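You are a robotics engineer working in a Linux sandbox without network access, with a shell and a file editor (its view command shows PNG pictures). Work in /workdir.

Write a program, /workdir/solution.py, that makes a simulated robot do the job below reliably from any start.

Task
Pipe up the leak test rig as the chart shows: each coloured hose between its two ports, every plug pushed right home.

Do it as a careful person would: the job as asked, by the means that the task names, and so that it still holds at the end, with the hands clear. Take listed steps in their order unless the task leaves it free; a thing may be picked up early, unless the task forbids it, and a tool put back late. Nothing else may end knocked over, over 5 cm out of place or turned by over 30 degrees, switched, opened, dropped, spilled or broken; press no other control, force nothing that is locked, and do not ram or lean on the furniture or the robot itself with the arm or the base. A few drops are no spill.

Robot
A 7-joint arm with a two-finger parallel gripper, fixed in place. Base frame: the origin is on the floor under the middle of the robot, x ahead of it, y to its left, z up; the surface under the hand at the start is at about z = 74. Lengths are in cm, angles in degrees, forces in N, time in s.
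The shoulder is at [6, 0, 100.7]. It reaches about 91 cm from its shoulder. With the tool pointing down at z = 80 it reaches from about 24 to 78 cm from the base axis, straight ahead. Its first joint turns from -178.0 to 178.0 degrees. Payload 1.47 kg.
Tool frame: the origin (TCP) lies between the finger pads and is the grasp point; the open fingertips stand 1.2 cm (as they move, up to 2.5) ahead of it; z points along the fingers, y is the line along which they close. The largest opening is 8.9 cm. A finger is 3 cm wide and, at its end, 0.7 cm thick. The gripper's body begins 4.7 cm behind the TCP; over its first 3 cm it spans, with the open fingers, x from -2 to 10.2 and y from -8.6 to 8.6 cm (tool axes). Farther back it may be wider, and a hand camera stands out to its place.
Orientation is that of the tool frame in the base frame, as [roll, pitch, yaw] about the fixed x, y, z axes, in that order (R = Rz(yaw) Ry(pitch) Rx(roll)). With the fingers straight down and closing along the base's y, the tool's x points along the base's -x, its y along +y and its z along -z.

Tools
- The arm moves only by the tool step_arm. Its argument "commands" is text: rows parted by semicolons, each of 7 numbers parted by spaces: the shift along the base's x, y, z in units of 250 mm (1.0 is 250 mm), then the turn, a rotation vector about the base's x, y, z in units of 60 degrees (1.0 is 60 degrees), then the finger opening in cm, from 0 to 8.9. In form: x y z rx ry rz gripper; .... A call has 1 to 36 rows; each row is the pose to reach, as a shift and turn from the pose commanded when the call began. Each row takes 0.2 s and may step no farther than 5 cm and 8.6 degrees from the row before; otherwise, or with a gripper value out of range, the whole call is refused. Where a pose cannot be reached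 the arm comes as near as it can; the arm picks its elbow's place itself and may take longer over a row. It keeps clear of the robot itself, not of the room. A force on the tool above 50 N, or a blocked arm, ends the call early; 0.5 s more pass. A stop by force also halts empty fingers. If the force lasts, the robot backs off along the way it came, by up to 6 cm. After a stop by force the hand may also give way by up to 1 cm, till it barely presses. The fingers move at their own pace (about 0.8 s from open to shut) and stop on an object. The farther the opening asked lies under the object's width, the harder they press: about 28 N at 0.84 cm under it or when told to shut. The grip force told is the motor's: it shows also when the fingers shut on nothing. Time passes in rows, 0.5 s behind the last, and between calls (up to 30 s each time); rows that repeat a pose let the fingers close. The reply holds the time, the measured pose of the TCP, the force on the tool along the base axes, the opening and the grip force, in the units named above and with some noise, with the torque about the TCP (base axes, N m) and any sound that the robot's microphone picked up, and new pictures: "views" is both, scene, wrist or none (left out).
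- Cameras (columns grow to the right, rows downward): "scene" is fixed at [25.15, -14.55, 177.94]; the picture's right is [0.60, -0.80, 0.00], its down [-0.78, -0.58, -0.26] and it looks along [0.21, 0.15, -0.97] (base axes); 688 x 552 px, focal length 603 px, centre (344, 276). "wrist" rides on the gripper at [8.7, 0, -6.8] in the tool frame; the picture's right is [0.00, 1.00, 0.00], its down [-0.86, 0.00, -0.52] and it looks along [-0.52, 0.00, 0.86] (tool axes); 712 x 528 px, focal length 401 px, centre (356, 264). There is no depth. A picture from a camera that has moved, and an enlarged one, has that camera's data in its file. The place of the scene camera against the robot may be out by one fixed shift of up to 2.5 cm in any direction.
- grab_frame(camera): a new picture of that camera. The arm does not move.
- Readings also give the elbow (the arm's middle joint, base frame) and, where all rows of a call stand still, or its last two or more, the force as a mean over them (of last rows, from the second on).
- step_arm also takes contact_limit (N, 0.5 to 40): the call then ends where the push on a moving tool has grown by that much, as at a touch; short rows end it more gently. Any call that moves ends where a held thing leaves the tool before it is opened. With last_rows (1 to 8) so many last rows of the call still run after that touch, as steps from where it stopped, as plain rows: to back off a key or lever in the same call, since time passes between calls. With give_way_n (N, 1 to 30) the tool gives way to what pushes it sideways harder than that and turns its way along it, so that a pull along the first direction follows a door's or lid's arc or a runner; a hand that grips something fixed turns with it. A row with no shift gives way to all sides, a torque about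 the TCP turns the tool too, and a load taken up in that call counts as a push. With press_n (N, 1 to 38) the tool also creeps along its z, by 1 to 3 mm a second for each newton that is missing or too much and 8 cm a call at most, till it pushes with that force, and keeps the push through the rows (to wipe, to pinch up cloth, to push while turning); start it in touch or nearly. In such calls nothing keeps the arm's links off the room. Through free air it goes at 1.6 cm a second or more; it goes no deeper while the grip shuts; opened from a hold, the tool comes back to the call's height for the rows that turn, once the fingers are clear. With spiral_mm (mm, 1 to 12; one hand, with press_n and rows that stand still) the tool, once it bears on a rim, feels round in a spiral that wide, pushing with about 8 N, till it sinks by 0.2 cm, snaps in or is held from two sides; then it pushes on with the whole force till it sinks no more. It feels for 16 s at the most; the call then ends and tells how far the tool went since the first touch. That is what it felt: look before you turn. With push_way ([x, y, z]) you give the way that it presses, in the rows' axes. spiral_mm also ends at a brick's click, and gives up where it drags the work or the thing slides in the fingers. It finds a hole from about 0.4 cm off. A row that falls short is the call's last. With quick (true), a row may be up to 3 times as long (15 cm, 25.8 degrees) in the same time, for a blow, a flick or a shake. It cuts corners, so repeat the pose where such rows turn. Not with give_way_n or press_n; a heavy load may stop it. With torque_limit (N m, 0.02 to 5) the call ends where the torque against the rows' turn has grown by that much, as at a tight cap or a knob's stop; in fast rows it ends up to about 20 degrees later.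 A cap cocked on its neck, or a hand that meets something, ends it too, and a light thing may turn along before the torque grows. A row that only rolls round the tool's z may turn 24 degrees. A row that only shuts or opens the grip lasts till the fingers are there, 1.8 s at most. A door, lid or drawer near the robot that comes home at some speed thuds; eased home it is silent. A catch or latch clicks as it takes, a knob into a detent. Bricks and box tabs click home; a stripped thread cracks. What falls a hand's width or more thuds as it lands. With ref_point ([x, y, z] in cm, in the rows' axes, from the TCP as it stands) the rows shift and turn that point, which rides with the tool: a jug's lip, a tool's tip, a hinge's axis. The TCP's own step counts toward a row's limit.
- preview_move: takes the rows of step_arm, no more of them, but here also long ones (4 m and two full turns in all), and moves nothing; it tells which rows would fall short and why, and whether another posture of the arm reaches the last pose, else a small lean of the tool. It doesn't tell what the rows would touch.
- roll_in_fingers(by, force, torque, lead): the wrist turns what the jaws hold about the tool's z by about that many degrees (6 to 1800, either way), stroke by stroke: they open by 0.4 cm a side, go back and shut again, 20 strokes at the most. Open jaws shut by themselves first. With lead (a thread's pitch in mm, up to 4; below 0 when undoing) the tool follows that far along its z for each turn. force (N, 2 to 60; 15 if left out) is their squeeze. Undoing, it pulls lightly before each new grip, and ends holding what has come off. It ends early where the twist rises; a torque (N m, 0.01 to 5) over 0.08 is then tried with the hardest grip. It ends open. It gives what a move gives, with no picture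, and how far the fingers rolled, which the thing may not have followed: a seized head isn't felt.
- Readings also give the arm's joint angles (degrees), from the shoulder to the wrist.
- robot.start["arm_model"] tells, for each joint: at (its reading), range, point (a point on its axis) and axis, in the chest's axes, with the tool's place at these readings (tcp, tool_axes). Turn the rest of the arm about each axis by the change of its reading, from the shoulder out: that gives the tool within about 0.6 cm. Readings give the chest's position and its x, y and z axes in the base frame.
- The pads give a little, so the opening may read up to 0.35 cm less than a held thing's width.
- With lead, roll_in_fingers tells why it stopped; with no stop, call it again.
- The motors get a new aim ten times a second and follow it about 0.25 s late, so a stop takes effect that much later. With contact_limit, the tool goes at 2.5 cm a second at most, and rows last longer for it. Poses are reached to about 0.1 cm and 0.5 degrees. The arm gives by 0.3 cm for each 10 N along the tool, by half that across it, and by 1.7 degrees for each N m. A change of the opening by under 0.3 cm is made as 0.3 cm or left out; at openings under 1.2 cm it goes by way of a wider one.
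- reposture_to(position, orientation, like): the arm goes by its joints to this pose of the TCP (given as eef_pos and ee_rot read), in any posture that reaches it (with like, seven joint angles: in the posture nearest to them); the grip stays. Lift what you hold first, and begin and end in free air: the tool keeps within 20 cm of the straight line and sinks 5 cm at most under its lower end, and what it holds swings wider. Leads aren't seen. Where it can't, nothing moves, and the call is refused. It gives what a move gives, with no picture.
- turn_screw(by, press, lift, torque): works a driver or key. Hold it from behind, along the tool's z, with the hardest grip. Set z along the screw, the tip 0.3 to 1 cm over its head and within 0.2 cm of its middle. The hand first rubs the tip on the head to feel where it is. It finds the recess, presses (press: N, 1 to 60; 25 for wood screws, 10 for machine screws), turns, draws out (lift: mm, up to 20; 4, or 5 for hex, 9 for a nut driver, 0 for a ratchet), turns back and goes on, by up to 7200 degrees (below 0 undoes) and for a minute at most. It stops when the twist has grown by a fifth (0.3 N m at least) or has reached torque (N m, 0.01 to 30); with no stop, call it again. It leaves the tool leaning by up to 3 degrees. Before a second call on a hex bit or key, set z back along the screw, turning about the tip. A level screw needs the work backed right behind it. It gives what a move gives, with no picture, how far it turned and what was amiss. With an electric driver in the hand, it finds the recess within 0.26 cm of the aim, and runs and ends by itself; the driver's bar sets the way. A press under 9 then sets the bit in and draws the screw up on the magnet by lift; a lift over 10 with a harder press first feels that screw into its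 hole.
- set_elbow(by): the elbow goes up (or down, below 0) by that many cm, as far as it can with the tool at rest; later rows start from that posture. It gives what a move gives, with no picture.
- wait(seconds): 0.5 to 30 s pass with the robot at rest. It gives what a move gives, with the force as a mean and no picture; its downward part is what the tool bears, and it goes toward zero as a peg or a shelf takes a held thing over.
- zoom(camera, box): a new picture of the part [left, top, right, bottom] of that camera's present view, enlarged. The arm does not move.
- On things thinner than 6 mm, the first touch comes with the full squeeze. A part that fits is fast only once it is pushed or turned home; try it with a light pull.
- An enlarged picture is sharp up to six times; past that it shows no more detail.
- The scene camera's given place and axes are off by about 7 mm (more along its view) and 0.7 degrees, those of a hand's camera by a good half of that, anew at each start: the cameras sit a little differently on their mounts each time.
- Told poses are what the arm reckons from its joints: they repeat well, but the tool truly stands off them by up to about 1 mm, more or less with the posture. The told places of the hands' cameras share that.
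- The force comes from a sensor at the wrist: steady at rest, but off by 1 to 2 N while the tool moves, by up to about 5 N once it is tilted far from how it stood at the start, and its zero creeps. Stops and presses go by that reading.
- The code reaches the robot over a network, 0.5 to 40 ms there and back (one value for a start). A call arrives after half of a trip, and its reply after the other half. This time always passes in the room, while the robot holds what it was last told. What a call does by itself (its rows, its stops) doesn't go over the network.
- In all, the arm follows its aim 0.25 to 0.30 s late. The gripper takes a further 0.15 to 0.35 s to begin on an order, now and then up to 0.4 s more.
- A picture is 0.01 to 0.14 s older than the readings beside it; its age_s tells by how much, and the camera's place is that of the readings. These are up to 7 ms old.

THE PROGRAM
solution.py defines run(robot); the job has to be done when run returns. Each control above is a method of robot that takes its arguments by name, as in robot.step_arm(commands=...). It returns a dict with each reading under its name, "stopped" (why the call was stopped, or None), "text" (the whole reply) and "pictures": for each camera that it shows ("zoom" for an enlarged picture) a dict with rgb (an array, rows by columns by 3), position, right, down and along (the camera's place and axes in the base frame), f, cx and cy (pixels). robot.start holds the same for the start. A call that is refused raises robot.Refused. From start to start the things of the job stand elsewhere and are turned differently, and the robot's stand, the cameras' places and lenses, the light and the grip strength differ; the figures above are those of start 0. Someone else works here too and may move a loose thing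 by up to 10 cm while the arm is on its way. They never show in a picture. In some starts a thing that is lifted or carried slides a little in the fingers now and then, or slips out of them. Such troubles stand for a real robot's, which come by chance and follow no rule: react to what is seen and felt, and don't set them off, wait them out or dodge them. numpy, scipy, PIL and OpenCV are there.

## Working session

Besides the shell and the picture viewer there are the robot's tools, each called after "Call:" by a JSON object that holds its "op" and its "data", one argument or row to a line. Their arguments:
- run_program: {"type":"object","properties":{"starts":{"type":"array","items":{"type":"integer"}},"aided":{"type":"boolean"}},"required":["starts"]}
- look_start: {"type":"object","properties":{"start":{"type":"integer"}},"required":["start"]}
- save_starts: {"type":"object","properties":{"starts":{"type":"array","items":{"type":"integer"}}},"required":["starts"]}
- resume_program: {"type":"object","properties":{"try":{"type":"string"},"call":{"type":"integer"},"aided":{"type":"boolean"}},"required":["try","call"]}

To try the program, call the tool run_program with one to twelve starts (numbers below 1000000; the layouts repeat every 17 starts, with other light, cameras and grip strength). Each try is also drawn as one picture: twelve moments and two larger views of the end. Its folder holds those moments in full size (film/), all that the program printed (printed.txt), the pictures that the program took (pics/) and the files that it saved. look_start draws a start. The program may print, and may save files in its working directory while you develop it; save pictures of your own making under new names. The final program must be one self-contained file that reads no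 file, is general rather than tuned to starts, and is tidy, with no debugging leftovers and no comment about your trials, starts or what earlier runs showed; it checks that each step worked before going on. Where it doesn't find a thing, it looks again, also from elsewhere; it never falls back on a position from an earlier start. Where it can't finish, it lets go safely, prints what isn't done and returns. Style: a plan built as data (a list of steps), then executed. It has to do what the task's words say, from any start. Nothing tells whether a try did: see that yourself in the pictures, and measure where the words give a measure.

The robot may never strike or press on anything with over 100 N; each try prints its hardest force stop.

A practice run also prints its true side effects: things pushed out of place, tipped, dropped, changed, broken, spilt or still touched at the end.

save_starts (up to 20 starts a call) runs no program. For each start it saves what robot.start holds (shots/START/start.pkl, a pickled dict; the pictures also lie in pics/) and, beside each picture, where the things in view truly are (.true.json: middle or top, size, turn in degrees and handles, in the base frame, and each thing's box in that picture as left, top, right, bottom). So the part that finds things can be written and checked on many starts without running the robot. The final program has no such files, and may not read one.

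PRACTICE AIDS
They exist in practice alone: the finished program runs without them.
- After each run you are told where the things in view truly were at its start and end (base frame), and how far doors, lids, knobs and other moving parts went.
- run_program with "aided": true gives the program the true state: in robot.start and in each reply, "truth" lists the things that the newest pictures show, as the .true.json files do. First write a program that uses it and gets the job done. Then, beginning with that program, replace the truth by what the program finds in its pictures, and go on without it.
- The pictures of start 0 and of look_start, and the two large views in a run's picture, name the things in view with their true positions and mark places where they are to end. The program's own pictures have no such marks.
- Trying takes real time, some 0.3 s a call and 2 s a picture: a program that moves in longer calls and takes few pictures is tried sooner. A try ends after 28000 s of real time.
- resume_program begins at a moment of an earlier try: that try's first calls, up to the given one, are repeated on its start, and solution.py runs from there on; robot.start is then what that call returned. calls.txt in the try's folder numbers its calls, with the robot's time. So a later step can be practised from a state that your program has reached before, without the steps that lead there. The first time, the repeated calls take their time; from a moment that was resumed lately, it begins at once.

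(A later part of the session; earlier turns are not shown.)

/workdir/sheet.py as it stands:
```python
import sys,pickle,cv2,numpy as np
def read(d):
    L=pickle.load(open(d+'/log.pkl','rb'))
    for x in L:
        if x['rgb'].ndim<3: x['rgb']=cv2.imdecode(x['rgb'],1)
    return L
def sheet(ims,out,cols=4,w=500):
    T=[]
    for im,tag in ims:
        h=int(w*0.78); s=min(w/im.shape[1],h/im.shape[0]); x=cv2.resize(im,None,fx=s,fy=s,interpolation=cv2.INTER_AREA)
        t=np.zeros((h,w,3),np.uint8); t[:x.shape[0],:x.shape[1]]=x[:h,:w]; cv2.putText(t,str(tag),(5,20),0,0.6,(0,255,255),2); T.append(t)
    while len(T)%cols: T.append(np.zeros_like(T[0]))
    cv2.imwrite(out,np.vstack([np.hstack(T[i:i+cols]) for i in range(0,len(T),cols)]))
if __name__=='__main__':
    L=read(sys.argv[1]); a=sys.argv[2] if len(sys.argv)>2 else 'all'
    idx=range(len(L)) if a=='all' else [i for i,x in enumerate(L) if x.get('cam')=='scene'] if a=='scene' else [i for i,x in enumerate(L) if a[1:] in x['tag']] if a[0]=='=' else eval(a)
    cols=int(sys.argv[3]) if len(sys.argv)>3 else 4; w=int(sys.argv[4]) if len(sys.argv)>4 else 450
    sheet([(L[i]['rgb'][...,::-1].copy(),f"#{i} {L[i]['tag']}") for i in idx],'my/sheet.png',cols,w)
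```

Call:
{"op": "run_program", "data": {
  "starts": [0,3,6,13],
  "aided": true
}}

```text
start 0: the program ran to its end; ended at 5 s after 7 calls; force stops 0; side effects: none; picture: runs/010_start0/film.png
truly, at the start (base frame, cm): blue air hose middle [39.6, 20.5, 74.5]; blue hose plug middle [30.5, 18.1, 74.7], turned -86.0 degrees; blue hose plug middle [30.8, 13.9, 74.7], turned -86.0 degrees; red air hose middle [41.1, -21.4, 74.3]; red hose plug middle [30.4, -19.5, 74.7], turned -64.0 degrees; red hose plug middle [32.2, -23.2, 74.7], turned -64.0 degrees; yellow air hose middle [44.0, 37.6, 74.3]; yellow hose plug middle [34.8, 43.2, 74.7], turned -110.0 degrees; yellow hose plug middle [33.4, 39.2, 74.7], turned -110.0 degrees; green air hose middle [51.8, 21.7, 74.3]; green hose plug middle [41.1, 22.8, 74.8], turned -85.0 degrees; green hose plug middle [41.5, 18.6, 74.8], turned -85.0 degrees; white air hose middle [43.6, -37.8, 74.3]; white hose plug middle [34.4, -32.3, 74.7], turned -109.0 degrees; white hose plug middle [33.0, -36.3, 74.7], turned -109.0 degrees
truly, at the end (base frame, cm): blue air hose middle [39.6, 20.5, 74.5]; blue hose plug middle [30.5, 18.1, 74.7], turned -86.0 degrees; blue hose plug middle [30.8, 13.9, 74.7], turned -86.0 degrees; red air hose middle [41.1, -21.4, 74.3]; red hose plug middle [30.4, -19.5, 74.7], turned -64.0 degrees; red hose plug middle [32.2, -23.2, 74.7], turned -64.0 degrees; yellow air hose middle [44.0, 37.6, 74.3]; yellow hose plug middle [34.8, 43.2, 74.7], turned -110.0 degrees; yellow hose plug middle [33.4, 39.2, 74.7], turned -110.0 degrees; green air hose middle [51.8, 21.7, 74.3]; green hose plug middle [41.5, 18.6, 74.8], turned -85.0 degrees; white air hose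 middle [43.6, -37.8, 74.3]; white hose plug middle [34.4, -32.3, 74.7], turned -109.0 degrees; white hose plug middle [33.0, -36.3, 74.7], turned -109.0 degrees
Not done: the arm cannot get there
Traceback (most recent call last):
  File "/workdir/spy.py", line 76, in go
    try: S.run(spy)
         ~~~~~^^^^^
  File "sol", line 977, in run
  File "/workdir/spy.py", line 54, in g
    try: r=f(job,*a,**kw)
           ~^^^^^^^^^^^^^
  File "sol", line 957, in connect
AttributeError: 'NoneType' object has no attribute 'filled'

filled None clock 4.7 calls 4 real 6

start 3: the program ran to its end; ended at 215 s after 135 calls; force stops 0; side effects: none; picture: runs/010_start3/film.png
truly, at the start (base frame, cm): blue air hose middle [30.0, 63.3, 74.3]; blue hose plug middle [21.2, 57.2, 74.7], turned -44.0 degrees; blue hose plug middle [24.2, 54.2, 74.7], turned -44.0 degrees; red air hose middle [58.9, 25.2, 74.3]; red hose plug middle [51.8, 17.0, 74.7], turned -23.0 degrees; red hose plug middle [55.6, 15.3, 74.7], turned -23.0 degrees; yellow air hose middle [15.0, 61.9, 74.7]; yellow hose plug middle [5.5, 57.6, 74.7], turned -59.0 degrees; yellow hose plug middle [7.7, 54.0, 74.7], turned -59.0 degrees; green air hose middle [21.8, 73.1, 74.3]; green hose plug middle [15.3, 64.6, 74.7], turned -26.0 degrees; green hose plug middle [19.0, 62.7, 74.7], turned -26.0 degrees; white air hose middle [62.5, 10.6, 74.3]; white hose plug middle [53.3, 4.9, 74.7], turned -47.0 degrees; white hose plug middle [56.2, 1.9, 74.7], turned -47.0 degrees
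truly, at the end (base frame, cm): blue air hose middle [37.5, 47.4, 81.0]; blue hose plug middle [40.8, 51.8, 79.6], turned 11.0 degrees; blue hose plug middle [31.2, 49.0, 79.3], turned -36.0 degrees; red air hose middle [46.2, 45.9, 82.3]; red hose plug middle [44.4, 48.3, 79.6], turned 25.0 degrees; red hose plug middle [39.7, 39.1, 79.2], turned 26.0 degrees; yellow air hose middle [15.0, 61.9, 74.7]; yellow hose plug middle [5.5, 57.6, 74.7], turned -59.0 degrees; yellow hose plug middle [7.7, 54.0, 74.7], turned -59.0 degrees; green air hose middle [21.8, 73.1, 74.3]; green hose plug middle [15.3, 64.6, 74.7], turned -26.0 degrees; green hose plug middle [19.0, 62.7, 74.7], turned -26.0 degrees; white air hose middle [62.5, 10.6, 74.3]; white hose plug middle [53.3, 4.9, 74.7], turned -47.0 degrees; white hose plug middle [56.2, 1.9, 74.7], turned -47.0 degrees; hose chart middle [68.1, 52.4, 87.3], turned -40.0 degrees
filled 4 clock 215.0 calls 135 real 354

start 6: the program ran to its end; ended at 291 s after 153 calls; force stops 0; side effects: none; picture: runs/010_start6/film.png
truly, at the start (base frame, cm): blue air hose middle [40.9, 14.4, 74.3]; blue hose plug middle [30.2, 15.9, 74.7], turned -87.0 degrees; blue hose plug middle [30.4, 11.7, 74.7], turned -87.0 degrees; red air hose middle [39.0, -30.6, 74.3]; red hose plug middle [28.9, -26.9, 74.7], turned -98.0 degrees; red hose plug middle [28.2, -31.1, 74.7], turned -98.0 degrees; yellow air hose middle [37.8, 22.4, 74.3]; yellow hose plug middle [27.3, 25.0, 74.7], turned -92.0 degrees; yellow hose plug middle [27.2, 20.8, 74.7], turned -92.0 degrees; green air hose middle [50.3, 27.3, 74.3]; green hose plug middle [39.9, 30.2, 74.7], turned -95.0 degrees; green hose plug middle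 [39.6, 26.0, 74.7], turned -95.0 degrees; white air hose middle [47.1, -39.5, 74.3]; white hose plug middle [37.3, -43.9, 74.7], turned -54.0 degrees; white hose plug middle [39.8, -47.3, 74.7], turned -54.0 degrees; hose chart middle [70.9, -5.8, 87.3], turned -80.0 degrees
truly, at the end (base frame, cm): blue air hose middle [20.6, -0.5, 69.3]; blue hose plug middle [27.0, -11.0, 74.8], turned -102.0 degrees; red air hose middle [47.0, -6.6, 81.5]; red hose plug middle [38.0, -8.3, 76.0], turned -79.0 degrees; red hose plug middle [40.7, -5.4, 79.2], turned -76.0 degrees; yellow air hose middle [38.2, 20.9, 74.3]; yellow hose plug middle [27.3, 25.1, 74.8], turned -93.0 degrees; yellow hose plug middle [29.1, 12.9, 74.8], turned -61.0 degrees; green air hose middle [50.3, 27.3, 74.3]; green hose plug middle [39.9, 30.2, 74.7], turned -95.0 degrees; green hose plug middle [39.6, 26.0, 74.7], turned -95.0 degrees; white air hose middle [47.1, -39.5, 74.3]; white hose plug middle [37.3, -43.9, 74.7], turned -54.0 degrees; white hose plug middle [39.8, -47.3, 74.7], turned -54.0 degrees
Not done: the arm cannot get there
blue to AIR: the plug did not snap in
blue to AIR: the plug cannot be reached
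blue to AIR: the plug cannot be reached
Not done: blue is not in AIR
blue to IN: the plug cannot be reached
blue to IN: the plug cannot be reached
blue to IN: the plug cannot be reached
Not done: blue is not in IN
red to OPEN: the plug did not snap in
red to OPEN: the plug did not snap in
red to A: the plug cannot be reached
red to A: the plug cannot be reached
red to A: the plug cannot be reached
Not done: red is not in A
filled 1 clock 290.9 calls 150 real 544

start 13: the program ran to its end; ended at 254 s after 154 calls; force stops 0; side effects: none; picture: runs/010_start13/film.png
truly, at the start (base frame, cm): blue air hose middle [28.2, 54.1, 74.3]; blue hose plug middle [19.0, 51.1, 74.7], turned -80.0 degrees; blue hose plug middle [19.8, 47.0, 74.7], turned -80.0 degrees; red air hose middle [67.2, 22.5, 74.5]; red hose plug middle [56.2, 22.0, 74.7], turned -77.0 degrees; red hose plug middle [57.9, 17.4, 74.8], turned -74.0 degrees; yellow air hose middle [17.1, 58.3, 74.7]; yellow hose plug middle [7.7, 53.0, 74.7], turned -47.0 degrees; yellow hose plug middle [10.5, 49.9, 74.7], turned -47.0 degrees; green air hose middle [20.2, 70.3, 74.3]; green hose plug middle [14.7, 61.0, 74.7], turned -19.0 degrees; green hose plug middle [18.7, 59.6, 74.7], turned -19.0 degrees; white air hose middle [58.1, 18.1, 74.3]; white hose plug middle [47.4, 17.0, 74.7], turned -74.0 degrees; white hose plug middle [48.7, 13.0, 74.7], turned -73.0 degrees
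truly, at the end (base frame, cm): blue air hose middle [32.8, 50.4, 88.8]; blue hose plug middle [31.2, 49.0, 79.3], turned 25.0 degrees; blue hose plug middle [40.8, 51.8, 79.6], turned 74.0 degrees; red air hose middle [32.6, 40.6, 83.2]; red hose plug middle [39.7, 39.1, 79.2], turned 135.0 degrees; red hose plug middle [36.6, 33.8, 75.1], turned 133.0 degrees; yellow air hose middle [17.1, 58.3, 74.7]; yellow hose plug middle [7.7, 53.0, 74.7], turned -47.0 degrees; yellow hose plug middle [10.5, 49.9, 74.7], turned -47.0 degrees; green air hose middle [20.2, 70.3, 74.3]; green hose plug middle [14.7, 61.0, 74.7], turned -19.0 degrees; green hose plug middle [18.7, 59.6, 74.7], turned -19.0 degrees; white air hose middle [57.9, 18.4, 74.4]; white hose plug middle [47.2, 16.9, 74.8], turned -71.0 degrees; white hose plug middle [48.7, 13.1, 74.8], turned -73.0 degrees; hose chart middle [60.6, 62.0, 87.3], turned -31.0 degrees
red to A: the plug is no longer where it was seen
red to A: the plug is no longer where it was seen
red to A: the plug is no longer where it was seen
Not done: red is not in A
filled 3 clock 254.2 calls 154 real 382
```

```bash
cd /workdir; cat runs/010_start0/trace.txt | cut -c1-330; grep -v '^   [0-9]' runs/010_start3/trace.txt | cut -c1-420; grep -B3 -A2 press_n runs/010_start3/trace.txt | grep -v TEXT| cut -c1-260 | head -30
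```

```text
> survey 
   1 repost 1  2.7 [37.42, 18.09, 108.7] [-180, -55, 30] F [-0.4, 0.1, 0.7] op 8.88 q [8, -65, 23, 165, 50, 28, -34]  
   2 pic#0 grab_frame wrist
   REFUSED reposture_to it found no way there; nothing moved
   3 repost 1  3.8 [40.97, 9.4, 108.71] [-180, -55, 15] F [-0.7, 0.5, 1.2] op 8.88 q [-6, -65, 23, 165, 48, 27, -34]  
   REFUSED reposture_to it found no way there; nothing moved
   4 repost 1  4.7 [41.92, 4.67, 108.69] [-180, -55, 7] F [-0.4, 0.6, 0.8] op 8.88 q [-13, -64, 22, 165, 48, 27, -33]  
   REFUSED reposture_to it found no way there; nothing moved
! survey the arm cannot get there
> connect blue AIR IN 
> survey 
< survey [47.83 44.72 73.99] -45.2 mount[0.24 0.19 0.73][-0.12 0.01 -0.30]
    blue [-23.4 -10.1 0.8] az-89 dip0 s0.89 err[-0.04 -0.02 0.04] yaw-0 tilt90/90
    blue [-27.6 -10.2 0.8] az-89 dip0 s0.89 err[-0.05 -0.07 0.04] yaw-1 tilt90/90
    red [22.4 -16.8 0.8] az-68 dip-0 s0.99 err[-0.11 -0.04 0.04] yaw-0 tilt90/90
    red [26.3 -15.2 0.8] az-68 dip-0 s0.99 err[-0.04 0.00 0.04] yaw0 tilt90/90
    yellow [-35.0 -22.1 0.8] az-103 dip0 s0.98 err[-0.17 -0.02 0.04] yaw0 tilt90/90
    yellow [-39.1 -21.1 0.8] az-103 dip0 s0.98 err[-0.16 0.01 0.04] yaw1 tilt90/90
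    green [-37.0 -9.1 0.8] az-72 dip-0 s0.81 err[-0.04 -0.02 0.04] yaw-1 tilt90/90
    green [-33.1 -7.7 0.8] az-71 dip0 s0.64 err[0.02 0.04 0.04] yaw-1 tilt90/90
    white [32.0 -24.3 0.7] az-92 dip0 s1.00 err[-0.14 0.01 0.04] yaw-0 tilt90/90
    white [36.2 -24.4 0.7] az-92 dip0 s1.00 err[-0.19 -0.06 0.04] yaw-0 tilt90/90
> connect blue AIR IN 
> locate blue 0 
< locate blue [-23.4 -10.2 0.8] az-89 dip1 s1.00 err[-0.15 -0.07 0.13] yaw-0 tilt89/90 | blue [-27.6 -10.3 0.9] az-89 dip1 s1.00 err[-0.15 -0.13 0.14] yaw-0 tilt89/90
> pick angle75 roll0 skew0 op3.0 cost0.2 [-23.4 -10.2 0.8]
< pick held [0.33 0.00 2.22] ang74.9 y0.000 s0.00
> put_down blue None 
> hoist 
> let_go 
> locate blue 0 
< locate blue [1.5 -22.8 1.0] az38 dip1 s0.99 err[0.00 -0.07 0.18] yaw-2 tilt89/90
> pick angle30 roll0 skew0 op3.0 cost0.3 [1.5 -22.8 1.0]
< pick held [-0.52 -0.00 2.83] ang30.2 y0.000 s0.00
> bring blue AIR None 
> hoist 
< bring lean 0
> push_home AIR -45.19322298592218 
> measure_hold held [-0.52 -0.00 2.83] ang30.2 y0.000 s0.00
< measure_hold held [-0.59 0.08 2.78] ang31.1 y0.003 s0.98 err[0.13 -0.24 0.06] yaw83 tilt1/3 prior err[0.21 -0.21 -0.02] yaw-154 tilt0/3
      TEXT , -16.0, 110.2, 58.8, 58.5, 51.2] | elbow: [16.19, 15.9, 123.69] | joints allow a turn about the tool's z of: [120.0, -230.0] | the tool went since the first touch: [0.33, -0.24, -1.59] | chest position: [0.01, -0.01, 100.71] | chest axes: [[1.0, 0.0, 0.0], [0.0, 1.0, 0.0], [0.0, 0.0, 1.0]] | heard: snap | stopped in row 4: it sank and bears again, or is held from two sides; the commanded pose is now the m
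> let_go 
< connect 
> connect blue IN AIR 
> locate blue 0 
< locate blue [-15.3 -16.4 1.1] az-42 dip19 s0.99 err[-0.06 -0.14 0.08] yaw31 tilt71/71
> pick angle36 roll25 skew0 op3.0 cost4.5 [-15.3 -16.4 1.1]
< pick held [-0.24 0.00 2.96] ang36.0 y0.000 s0.00
> bring blue IN AIR 
< bring lean 0
> push_home IN -45.19322298592218 
> measure_hold held [-0.24 0.00 2.96] ang36.0 y0.000 s0.00
< measure_hold held [-0.29 0.07 2.93] ang36.7 y0.004 s1.00 err[0.01 -0.07 0.08] yaw0 tilt1/2 prior err[0.08 -0.04 0.02] yaw-88 tilt0/2
      TEXT .0, -15.7, 83.6, 58.2, 73.1, 53.7] | elbow: [22.39, 18.31, 117.4] | joints allow a turn about the tool's z of: [120.0, -280.0] | the tool went since the first touch: [0.2, -0.13, -1.51] | chest position: [0.01, -0.01, 100.71] | chest axes: [[1.0, 0.0, 0.0], [0.0, 1.0, 0.0], [0.0, 0.0, 1.0]] | heard: snap | stopped in row 4: it sank and bears again, or is held from two sides; the commanded pose is now the m
> let_go 
< connect 
> connect red OPEN A 
> locate red 0 
< locate red [22.5 -16.9 0.9] az-68 dip0 s1.00 err[-0.13 -0.15 0.16] yaw-0 tilt90/90 | red [26.4 -15.4 0.9] az-68 dip0 s1.00 err[-0.08 -0.11 0.17] yaw-0 tilt90/90
> pick angle42 roll0 skew0 op3.0 cost1.4 [26.4 -15.4 0.9]
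< pick held [-0.05 0.00 3.00] ang42.1 y0.000 s0.00
> bring red OPEN None 
> hoist 
< bring lean -20
> push_home OPEN -65.19322298592218 
> measure_hold held [-0.05 0.00 3.00] ang42.1 y0.000 s0.00
< measure_hold held [-0.08 0.14 2.97] ang41.8 y0.007 s0.96 err[-0.08 -0.12 0.01] yaw-169 tilt1/1 prior err[0.05 -0.07 -0.03] yaw131 tilt0/1
      TEXT , -17.9, 121.1, 70.5, 60.0, 42.7] | elbow: [18.59, 11.2, 125.19] | joints allow a turn about the tool's z of: [130.0, -220.0] | the tool went since the first touch: [0.11, -0.15, -1.22] | chest position: [0.01, -0.01, 100.71] | chest axes: [[1.0, 0.0, 0.0], [0.0, 1.0, 0.0], [0.0, 0.0, 1.0]] | heard: snap | stopped in row 4: it sank and bears again, or is held from two sides; the commanded pose is now the m
> let_go 
< connect 
> connect red A OPEN 
> locate red 0 
< locate red [-9.3 -15.4 1.7] az-77 dip42 s0.88 err[-0.09 -0.03 0.02] yaw-5 tilt48/49
> pick angle30 roll-30 skew12 op3.0 cost5.8 [-9.3 -15.4 1.7]
< pick held [-0.55 0.00 2.77] ang30.2 y0.000 s0.00
> bring red A OPEN 
< bring lean 0
> push_home A -45.19322298592218 
> measure_hold held [-0.55 0.00 2.77] ang30.2 y0.000 s0.00
< measure_hold held [-0.48 0.15 2.84] ang31.5 y0.065 s0.98 err[-0.06 -0.03 0.03] yaw-51 tilt4/7 prior err[0.03 0.09 0.13] yaw173 tilt0/7
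      TEXT 44.3, 6.3, 83.6, 36.8, 65.4, 60.6] | elbow: [26.0, 13.62, 118.01] | joints allow a turn about the tool's z of: [120.0, -280.0] | the tool went since the first touch: [0.11, -0.36, -1.5] | chest position: [0.01, -0.01, 100.71] | chest axes: [[1.0, 0.0, 0.0], [0.0, 1.0, 0.0], [0.0, 0.0, 1.0]] | heard: snap | stopped in row 4: it sank and bears again, or is held from two sides; the commanded pose is now the m
> let_go 
< connect 
   51 pic#15 zoom wrist
< measure_hold held [-0.59 0.08 2.78] ang31.1 y0.003 s0.98 err[0.13 -0.24 0.06] yaw83 tilt1/3 prior err[0.21 -0.21 -0.02] yaw-154 tilt0/3
   52 step_a 6  84.4 [32.51, 47.69, 83.16] [-180, 31, -45] F [-0.3, 0.0, -0.2] op 1.49 q [69, 25, -20, 112, 52, 53, 61]  
   53 step_a 4 {'press_n': 22, 'spiral_mm': 5, 'push_way': [0, 0, -1]} 89.2 [32.88, 47.42, 81.09] [180, 39, -44] F [-0.1, 0.3, 0.3] op 1.49 q [62, 30, -16, 110, 59, 58, 51] stopped in row 4: it sank and bears again, or is held from two sides; the commanded pos
> let_go 
--
   77 pic#21 zoom wrist
< measure_hold held [-0.29 0.07 2.93] ang36.7 y0.004 s1.00 err[0.01 -0.07 0.08] yaw0 tilt1/2 prior err[0.08 -0.04 0.02] yaw-88 tilt0/2
   78 step_a 6  129.9 [42.21, 50.5, 83.65] [-180, 36, -45] F [-0.1, 0.2, 0.1] op 1.49 q [58, 41, -20, 88, 55, 68, 59]  
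   79 step_a 4 {'press_n': 22, 'spiral_mm': 5, 'push_way': [0, 0, -1]} 134.3 [42.42, 50.32, 81.47] [179, 44, -44] F [-0.6, 0.5, 0.4] op 1.49 q [52, 46, -16, 84, 58, 73, 54] stopped in row 4: it sank and bears again, or is held from two sides; the commanded pos
> let_go 
--
   101 pic#27 zoom wrist
< measure_hold held [-0.08 0.14 2.97] ang41.8 y0.007 s0.96 err[-0.08 -0.12 0.01] yaw-169 tilt1/1 prior err[0.05 -0.07 -0.03] yaw131 tilt0/1
   102 step_a 6  169.6 [40.52, 37.25, 83.24] [180, 41, -65] F [-0.1, 0.0, -0.5] op 1.49 q [52, 20, -20, 123, 65, 54, 51]  
   103 step_a 4 {'press_n': 22, 'spiral_mm': 5, 'push_way': [0, 0, -1]} 174.0 [40.7, 37.1, 81.1] [180, 48, -64] F [-0.3, 0.5, 0.8] op 1.49 q [47, 25, -18, 121, 70, 60, 43] stopped in row 4: it sank and bears again, or is held from two sides; the commanded pose
> let_go 
--
   129 pic#35 zoom wrist
< measure_hold held [-0.48 0.15 2.84] ang31.5 y0.065 s0.98 err[-0.06 -0.03 0.03] yaw-51 tilt4/7 prior err[0.03 0.09 0.13] yaw173 tilt0/7
   130 step_a 5  206.1 [45.78, 47.14, 83.74] [180, 31, -45] F [-0.7, 0.3, 0.3] op 1.51 q [37, 39, 3, 87, 34, 62, 67]  
   131 step_a 4 {'press_n': 22, 'spiral_mm': 5, 'push_way': [0, 0, -1]} 210.4 [45.91, 46.86, 81.48] [179, 38, -43] F [-0.1, 0.4, -0.1] op 1.49 q [33, 44, 6, 84, 37, 65, 61] stopped in row 4: it sank and bears again, or is held from two sides; the commanded pos
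> let_go 
```

```bash
cd /workdir; grep -v '^   [0-9]' runs/010_start6/trace.txt | grep -v '^> \(locate\|hoist\|let_go\|push_home\|recover\)' | cut -c1-330 | head -90; python3 sheet.py runs/010_start6 scene 4 480
```

```text
> survey 
   REFUSED reposture_to it found no way there; nothing moved
   REFUSED reposture_to it found no way there; nothing moved
   REFUSED reposture_to it found no way there; nothing moved
! survey the arm cannot get there
> connect blue AIR IN 
< locate blue [-19.4 -19.5 0.9] az-88 dip2 s0.95 err[-0.06 0.33 0.24] yaw-1 tilt88/90
> pick angle36 roll10 skew0 op3.0 cost4.0 [-19.4 -19.5 0.9]
< pick held [-0.36 -0.00 2.81] ang36.0 y-0.000 s0.00
> bring blue AIR None 
< bring lean 0
> measure_hold held [-0.36 -0.00 2.81] ang36.0 y-0.000 s0.00
< measure_hold held [-0.45 0.18 2.73] ang35.0 y0.014 s0.97 err[-0.18 -0.41 -0.16] yaw-168 tilt1/1 prior err[0.00 -0.43 -0.28] yaw115 tilt0/1
      TEXT : [-0.17, 0.31, 7.19] | moment: [0.15, -0.06, -0.05] | opening: 1.48 | grip_force: 28.0 | joint angles: [-28.1, 0.4, 19.4, 146.3, 45.3, 51.8, 42.5] | elbow: [11.4, -0.92, 130.0] | joints allow a turn about the tool's z of: [130.0, -210.0] | the tool went since the first touch: [-0.44, -0.26, -0.26] | chest position: [
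! push_home the plug did not snap in
> put_down blue None 
< locate blue [1.1 -22.7 0.9] az73 dip5 s1.00 err[-0.11 -0.34 0.11] yaw170 tilt85/85
< locate blue [0.6 -22.5 0.9] az73 dip6 s1.00 err[0.10 0.16 0.10] yaw170 tilt84/85
! connect blue is not in AIR
> connect blue IN AIR 
< locate blue [0.6 -22.5 0.9] az73 dip6 s1.00 err[0.09 0.15 0.10] yaw170 tilt84/85
< locate blue [0.6 -22.7 0.9] az73 dip5 s1.00 err[-0.05 0.20 0.10] yaw170 tilt85/85
< locate blue [0.7 -22.5 0.9] az73 dip5 s1.00 err[0.16 0.06 0.14] yaw170 tilt85/85
! connect blue is not in IN
> connect red OPEN A 
< locate red [19.3 -21.6 0.9] az-98 dip0 s1.00 err[-0.30 0.19 0.23] yaw-0 tilt90/90 | red [23.5 -22.2 0.9] az-98 dip0 s1.00 err[-0.21 0.20 0.20] yaw0 tilt90/90
> pick angle30 roll0 skew0 op3.0 cost0.2 [23.5 -22.2 0.9]
< pick held [-0.49 0.00 2.83] ang30.0 y-0.000 s0.00
> bring red OPEN None 
< bring lean 0
> measure_hold held [-0.49 0.00 2.83] ang30.0 y-0.000 s0.00
< measure_hold held [-0.58 0.10 2.74] ang31.0 y0.059 s0.69 err[-0.07 -0.18 -0.20] yaw-73 tilt3/4 prior err[0.03 -0.20 -0.32] yaw108 tilt0/4
      TEXT s: [-35.2, 12.7, 3.2, 133.9, 35.8, 63.0, 32.8] | elbow: [15.61, -6.4, 128.11] | joints allow a turn about the tool's z of: [140.0, -210.0] | the tool went since the first touch: [0.42, -1.26, -1.82] | chest position: [-0.02, -0.01, 100.69] | chest axes: [[1.0, 0.0, 0.0], [0.0, 1.0, 0.0], [0.0, 0.0, 1.0]] | stopped in 
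! push_home the plug did not snap in
> put_down red None 
< locate red [-1.1 -24.5 1.0] az14 dip2 s1.00 err[-0.30 -0.35 0.16] yaw1 tilt88/89
> pick angle30 roll-10 skew-12 op3.0 cost1.6 [-1.1 -24.5 1.0]
< pick held [-0.68 -0.00 2.83] ang29.9 y-0.000 s0.00
> bring red OPEN None 
< bring lean 0
> measure_hold held [-0.68 -0.00 2.83] ang29.9 y-0.000 s0.00
< measure_hold held [-0.74 0.09 2.77] ang30.7 y0.050 s0.71 err[-0.09 -0.18 -0.23] yaw-30 tilt3/3 prior err[-0.00 -0.20 -0.32] yaw68 tilt0/3
      TEXT ean force: [-0.83, 1.04, 7.23] | moment: [0.2, -0.05, -0.04] | opening: 1.48 | grip_force: 27.2 | joint angles: [36.3, 13.4, -65.0, 136.9, 42.7, 64.6, 27.9] | elbow: [16.01, 1.51, 128.72] | joints allow a turn about the tool's z of: [160.0, -210.0] | the tool went since the first touch: [0.37, -0.47, -0.31] | chest po
! push_home the plug did not snap in
> put_down red None 
< locate red [-5.1 -23.6 1.0] az9 dip2 s1.00 err[-0.35 -0.18 0.18] yaw0 tilt88/90
> pick angle30 roll-10 skew0 op3.0 cost0.6 [-5.1 -23.6 1.0]
< pick held [-0.56 -0.00 2.78] ang30.0 y0.000 s0.00
> bring red OPEN None 
< bring lean 0
> measure_hold held [-0.56 -0.00 2.78] ang30.0 y0.000 s0.00
< measure_hold held [-0.57 0.21 2.76] ang31.2 y0.006 s0.79 err[-0.19 -0.19 -0.12] yaw71 tilt1/2 prior err[0.02 -0.19 -0.15] yaw149 tilt0/2
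      TEXT , 8.9, 51.9, 54.8] | elbow: [8.81, -15.5, 125.99] | joints allow a turn about the tool's z of: [130.0, -280.0] | the tool went since the first touch: [0.34, -0.26, -1.69] | chest position: [-0.03, -0.01, 100.69] | chest axes: [[1.0, 0.0, 0.0001], [0.0, 1.0, -0.0001], [-0.0001, 0.0001, 1.0]] | heard: snap | stopped in 
< connect 
> connect red A OPEN 
< locate red [1.1 -12.2 2.1] az-72 dip25 s0.97 err[-0.18 -0.17 0.10] yaw8 tilt65/66
< locate red [1.3 -12.4 2.1] az-72 dip24 s0.95 err[-0.35 -0.33 0.06] yaw7 tilt66/66
< locate red [1.2 -12.1 2.1] az-72 dip25 s1.00 err[-0.06 -0.27 0.08] yaw7 tilt65/66
! connect red is not in A
```

View /workdir/my/sheet.png

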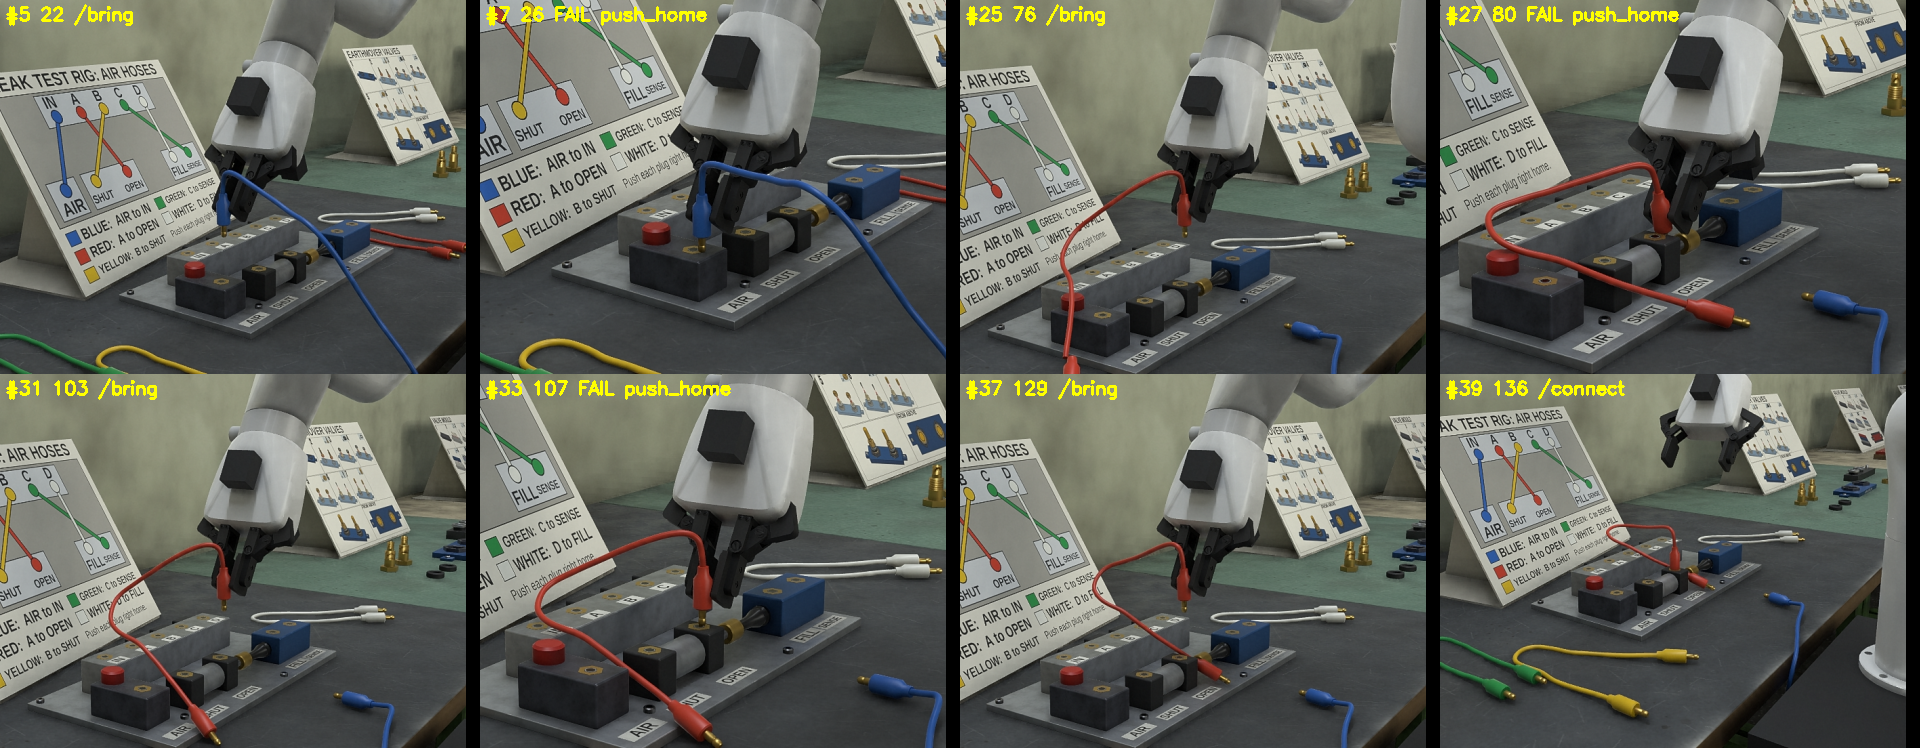

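```bash
cd /workdir; head -12 runs/010_start6/trace.txt | cut -c1-200; grep -v '^   [0-9]' runs/010_start13/trace.txt | grep -v '^> \(locate\|hoist\|let_go\|push_home\|recover\|measure\)\|TEXT\|^    [a-z]' | cut -c1-200; grep -A3 -B1 REFUSED runs/010_start{3,13}/trace.txt | cut -c1-200 | head; python3 sheet.py runs/010_start13 'range(24,44)' 5 380
```

```text
> survey 
   1 repost 1  5.4 [46.15, 3.36, 97.38] [180, 0, 80] F [0.1, 0.2, 0.1] op 8.87 q [4, -13, 1, 129, 0, 64, -75]  
   2 pic#0 grab_frame wrist
   3 repost 1  7.4 [39.31, -10.65, 90.27] [-180, -55, 60] F [-0.6, 0.0, -0.3] op 8.87 q [-45, -5, -2, 144, 54, 74, -140]  
   4 pic#1 grab_frame wrist
   REFUSED reposture_to it found no way there; nothing moved
   5 repost 1  8.6 [36.82, -11.3, 96.03] [179, -57, 45] F [-0.1, 0.2, -0.6] op 8.87 q [-60, -25, 4, 155, 60, 77, -130]  
   REFUSED reposture_to it found no way there; nothing moved
   6 repost 1  9.6 [35.39, -11.71, 97.1] [179, -57, 36] F [-0.2, -0.1, -0.5] op 8.87 q [-67, -35, 8, 160, 63, 77, -125]  
   REFUSED reposture_to it found no way there; nothing moved
! survey the arm cannot get there
> connect blue AIR IN 
> survey 
< survey [47.83 44.69 73.98] -45.0 mount[-0.30 -0.05 -0.31][-0.07 -0.02 -0.08]
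> connect blue AIR IN 
< locate blue [-25.0 -16.0 0.9] az-124 dip0 s1.00 err[-0.16 -0.03 0.17] yaw1 tilt90/90 | blue [-21.6 -18.4 0.9] az-124 dip1 s1.00 err[-0.19 -0.05 0.17] yaw1 tilt89/90
> pick angle42 roll0 skew12 op3.0 cost2.4 [-25.0 -16.0 0.9]
< pick held [-0.10 0.00 2.94] ang41.8 y0.000 s0.00
> bring blue AIR None 
< bring lean -20
< measure_hold held [-0.18 0.12 2.89] ang42.2 y0.062 s0.92 err[0.01 -0.13 0.08] yaw-78 tilt3/4 prior err[0.13 -0.11 -0.02] yaw29 tilt0/4
< connect 
> connect blue IN AIR 
< locate blue [-27.5 -0.9 1.0] az83 dip6 s0.98 err[-0.03 -0.04 0.13] yaw-3 tilt84/85
> pick angle30 roll0 skew0 op3.0 cost0.3 [-27.5 -0.9 1.0]
< pick held [-0.61 0.00 2.83] ang29.9 y0.000 s0.00
> bring blue IN AIR 
< bring lean 0
< measure_hold held [-0.56 0.06 2.87] ang30.7 y0.011 s0.92 err[-0.04 -0.10 -0.03] yaw-55 tilt1/3 prior err[-0.01 -0.04 0.04] yaw82 tilt0/3
< connect 
> connect red OPEN A 
< locate red [26.4 -12.3 0.9] az-119 dip4 s1.00 err[-0.12 -0.10 0.05] yaw-0 tilt86/87 | red [22.0 -10.3 0.8] az-122 dip1 s1.00 err[-0.10 -0.09 0.09] yaw-0 tilt89/90
> pick angle75 roll10 skew0 op3.0 cost0.5 [22.0 -10.3 0.8]
< pick held [0.27 -0.00 2.47] ang75.0 y0.000 s0.00
> put_down red None 
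< locate red [-1.5 -23.0 1.2] az145 dip5 s1.00 err[0.02 -0.13 0.33] yaw175 tilt85/90
> pick angle30 roll0 skew0 op3.0 cost0.3 [-1.5 -23.0 1.2]
< pick held [-0.62 -0.00 2.79] ang30.2 y0.000 s0.00
> bring red OPEN None 
< bring lean 0
< measure_hold held [-0.63 0.08 2.77] ang31.3 y0.010 s0.86 err[0.11 -0.16 0.05] yaw-124 tilt1/5 prior err[0.16 -0.10 0.03] yaw149 tilt0/5
< connect 
> connect red A OPEN 
< locate red [-0.1 -15.7 1.2] az-12 dip21 s1.00 err[0.00 -0.15 0.10] yaw-99 tilt69/69
> pick angle30 roll45 skew0 op2.3 cost6.6 [-0.1 -15.7 1.2]
! pick the plug is no longer where it was seen
< locate red [-0.1 -15.8 1.3] az-13 dip26 s0.95 err[0.01 -0.19 0.15] yaw-101 tilt64/69
> pick angle30 roll45 skew0 op3.0 cost6.4 [-0.1 -15.8 1.3]
! pick the plug is no longer where it was seen
< locate red [-0.1 -15.8 1.2] az-13 dip22 s0.99 err[-0.01 -0.17 0.08] yaw-101 tilt68/69
> pick angle30 roll45 skew0 op2.3 cost6.9 [-0.1 -15.8 1.2]
! pick the plug is no longer where it was seen
! connect red is not in ATraceback (most recent call last):
  File "/workdir/sheet.py", line 18, in <module>
    sheet([(L[i]['rgb'][...,::-1].copy(),f"#{i} {L[i]['tag']}") for i in idx],'my/sheet.png',cols,w)
            ~^^^
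IndexError: list index out of range
```

View /workdir/my/sheet.png

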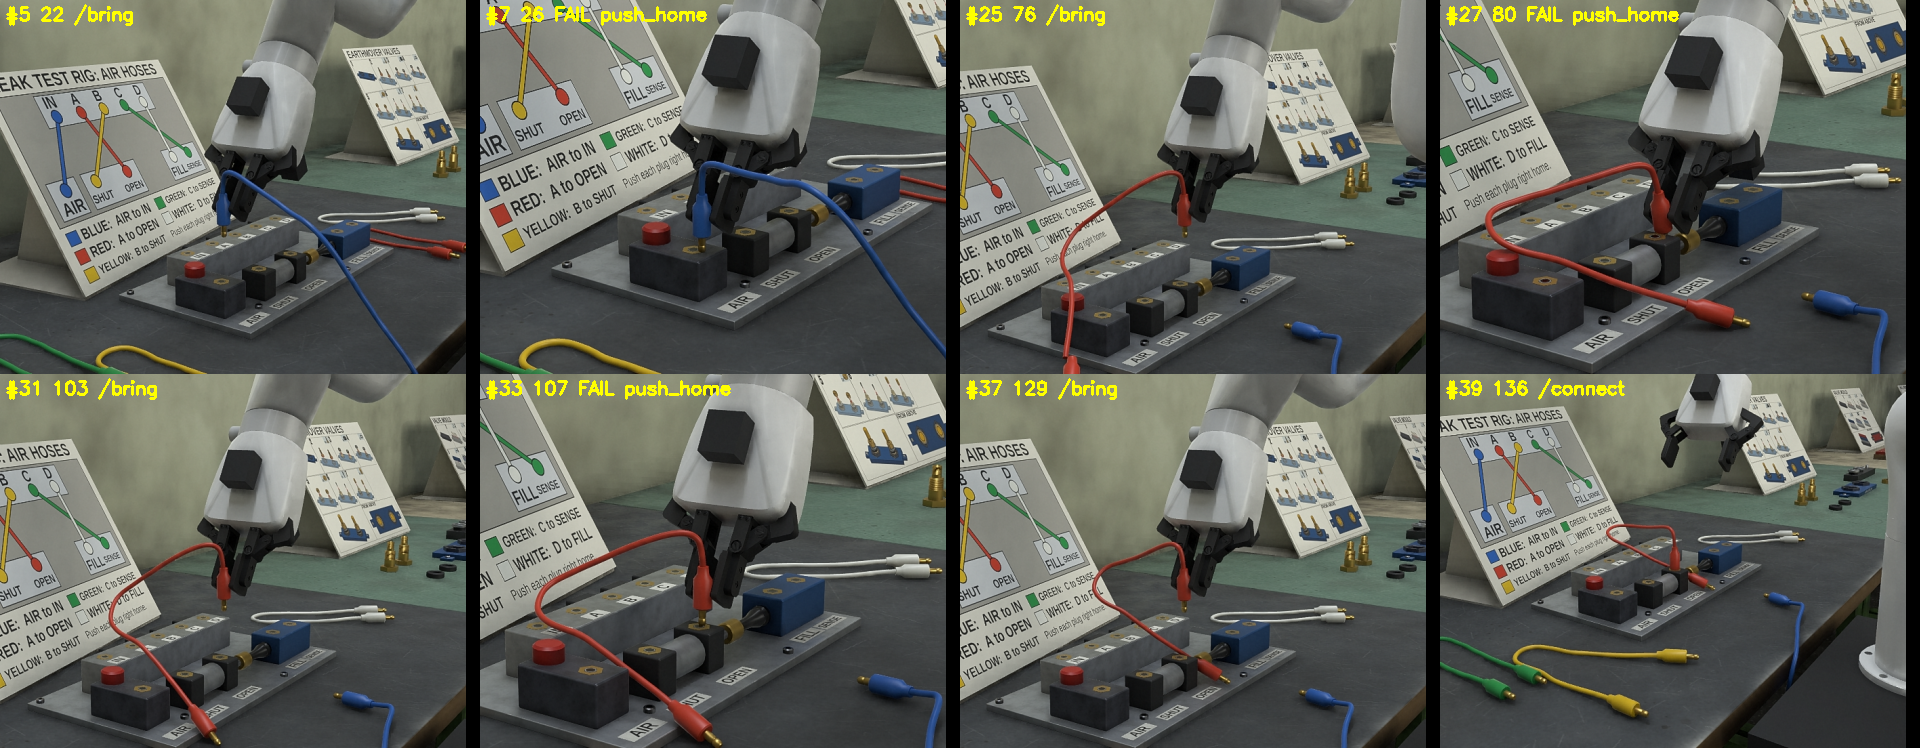

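```bash
cd /workdir; python3 sheet.py runs/010_start13 '[7,8,9,10,11,12,13,14,15,16,17,18,19,20,21,22,23,24,25,26,27,28,29,30,31,32,33,34,35,36]' 6 320
```

```text
(no output)
```

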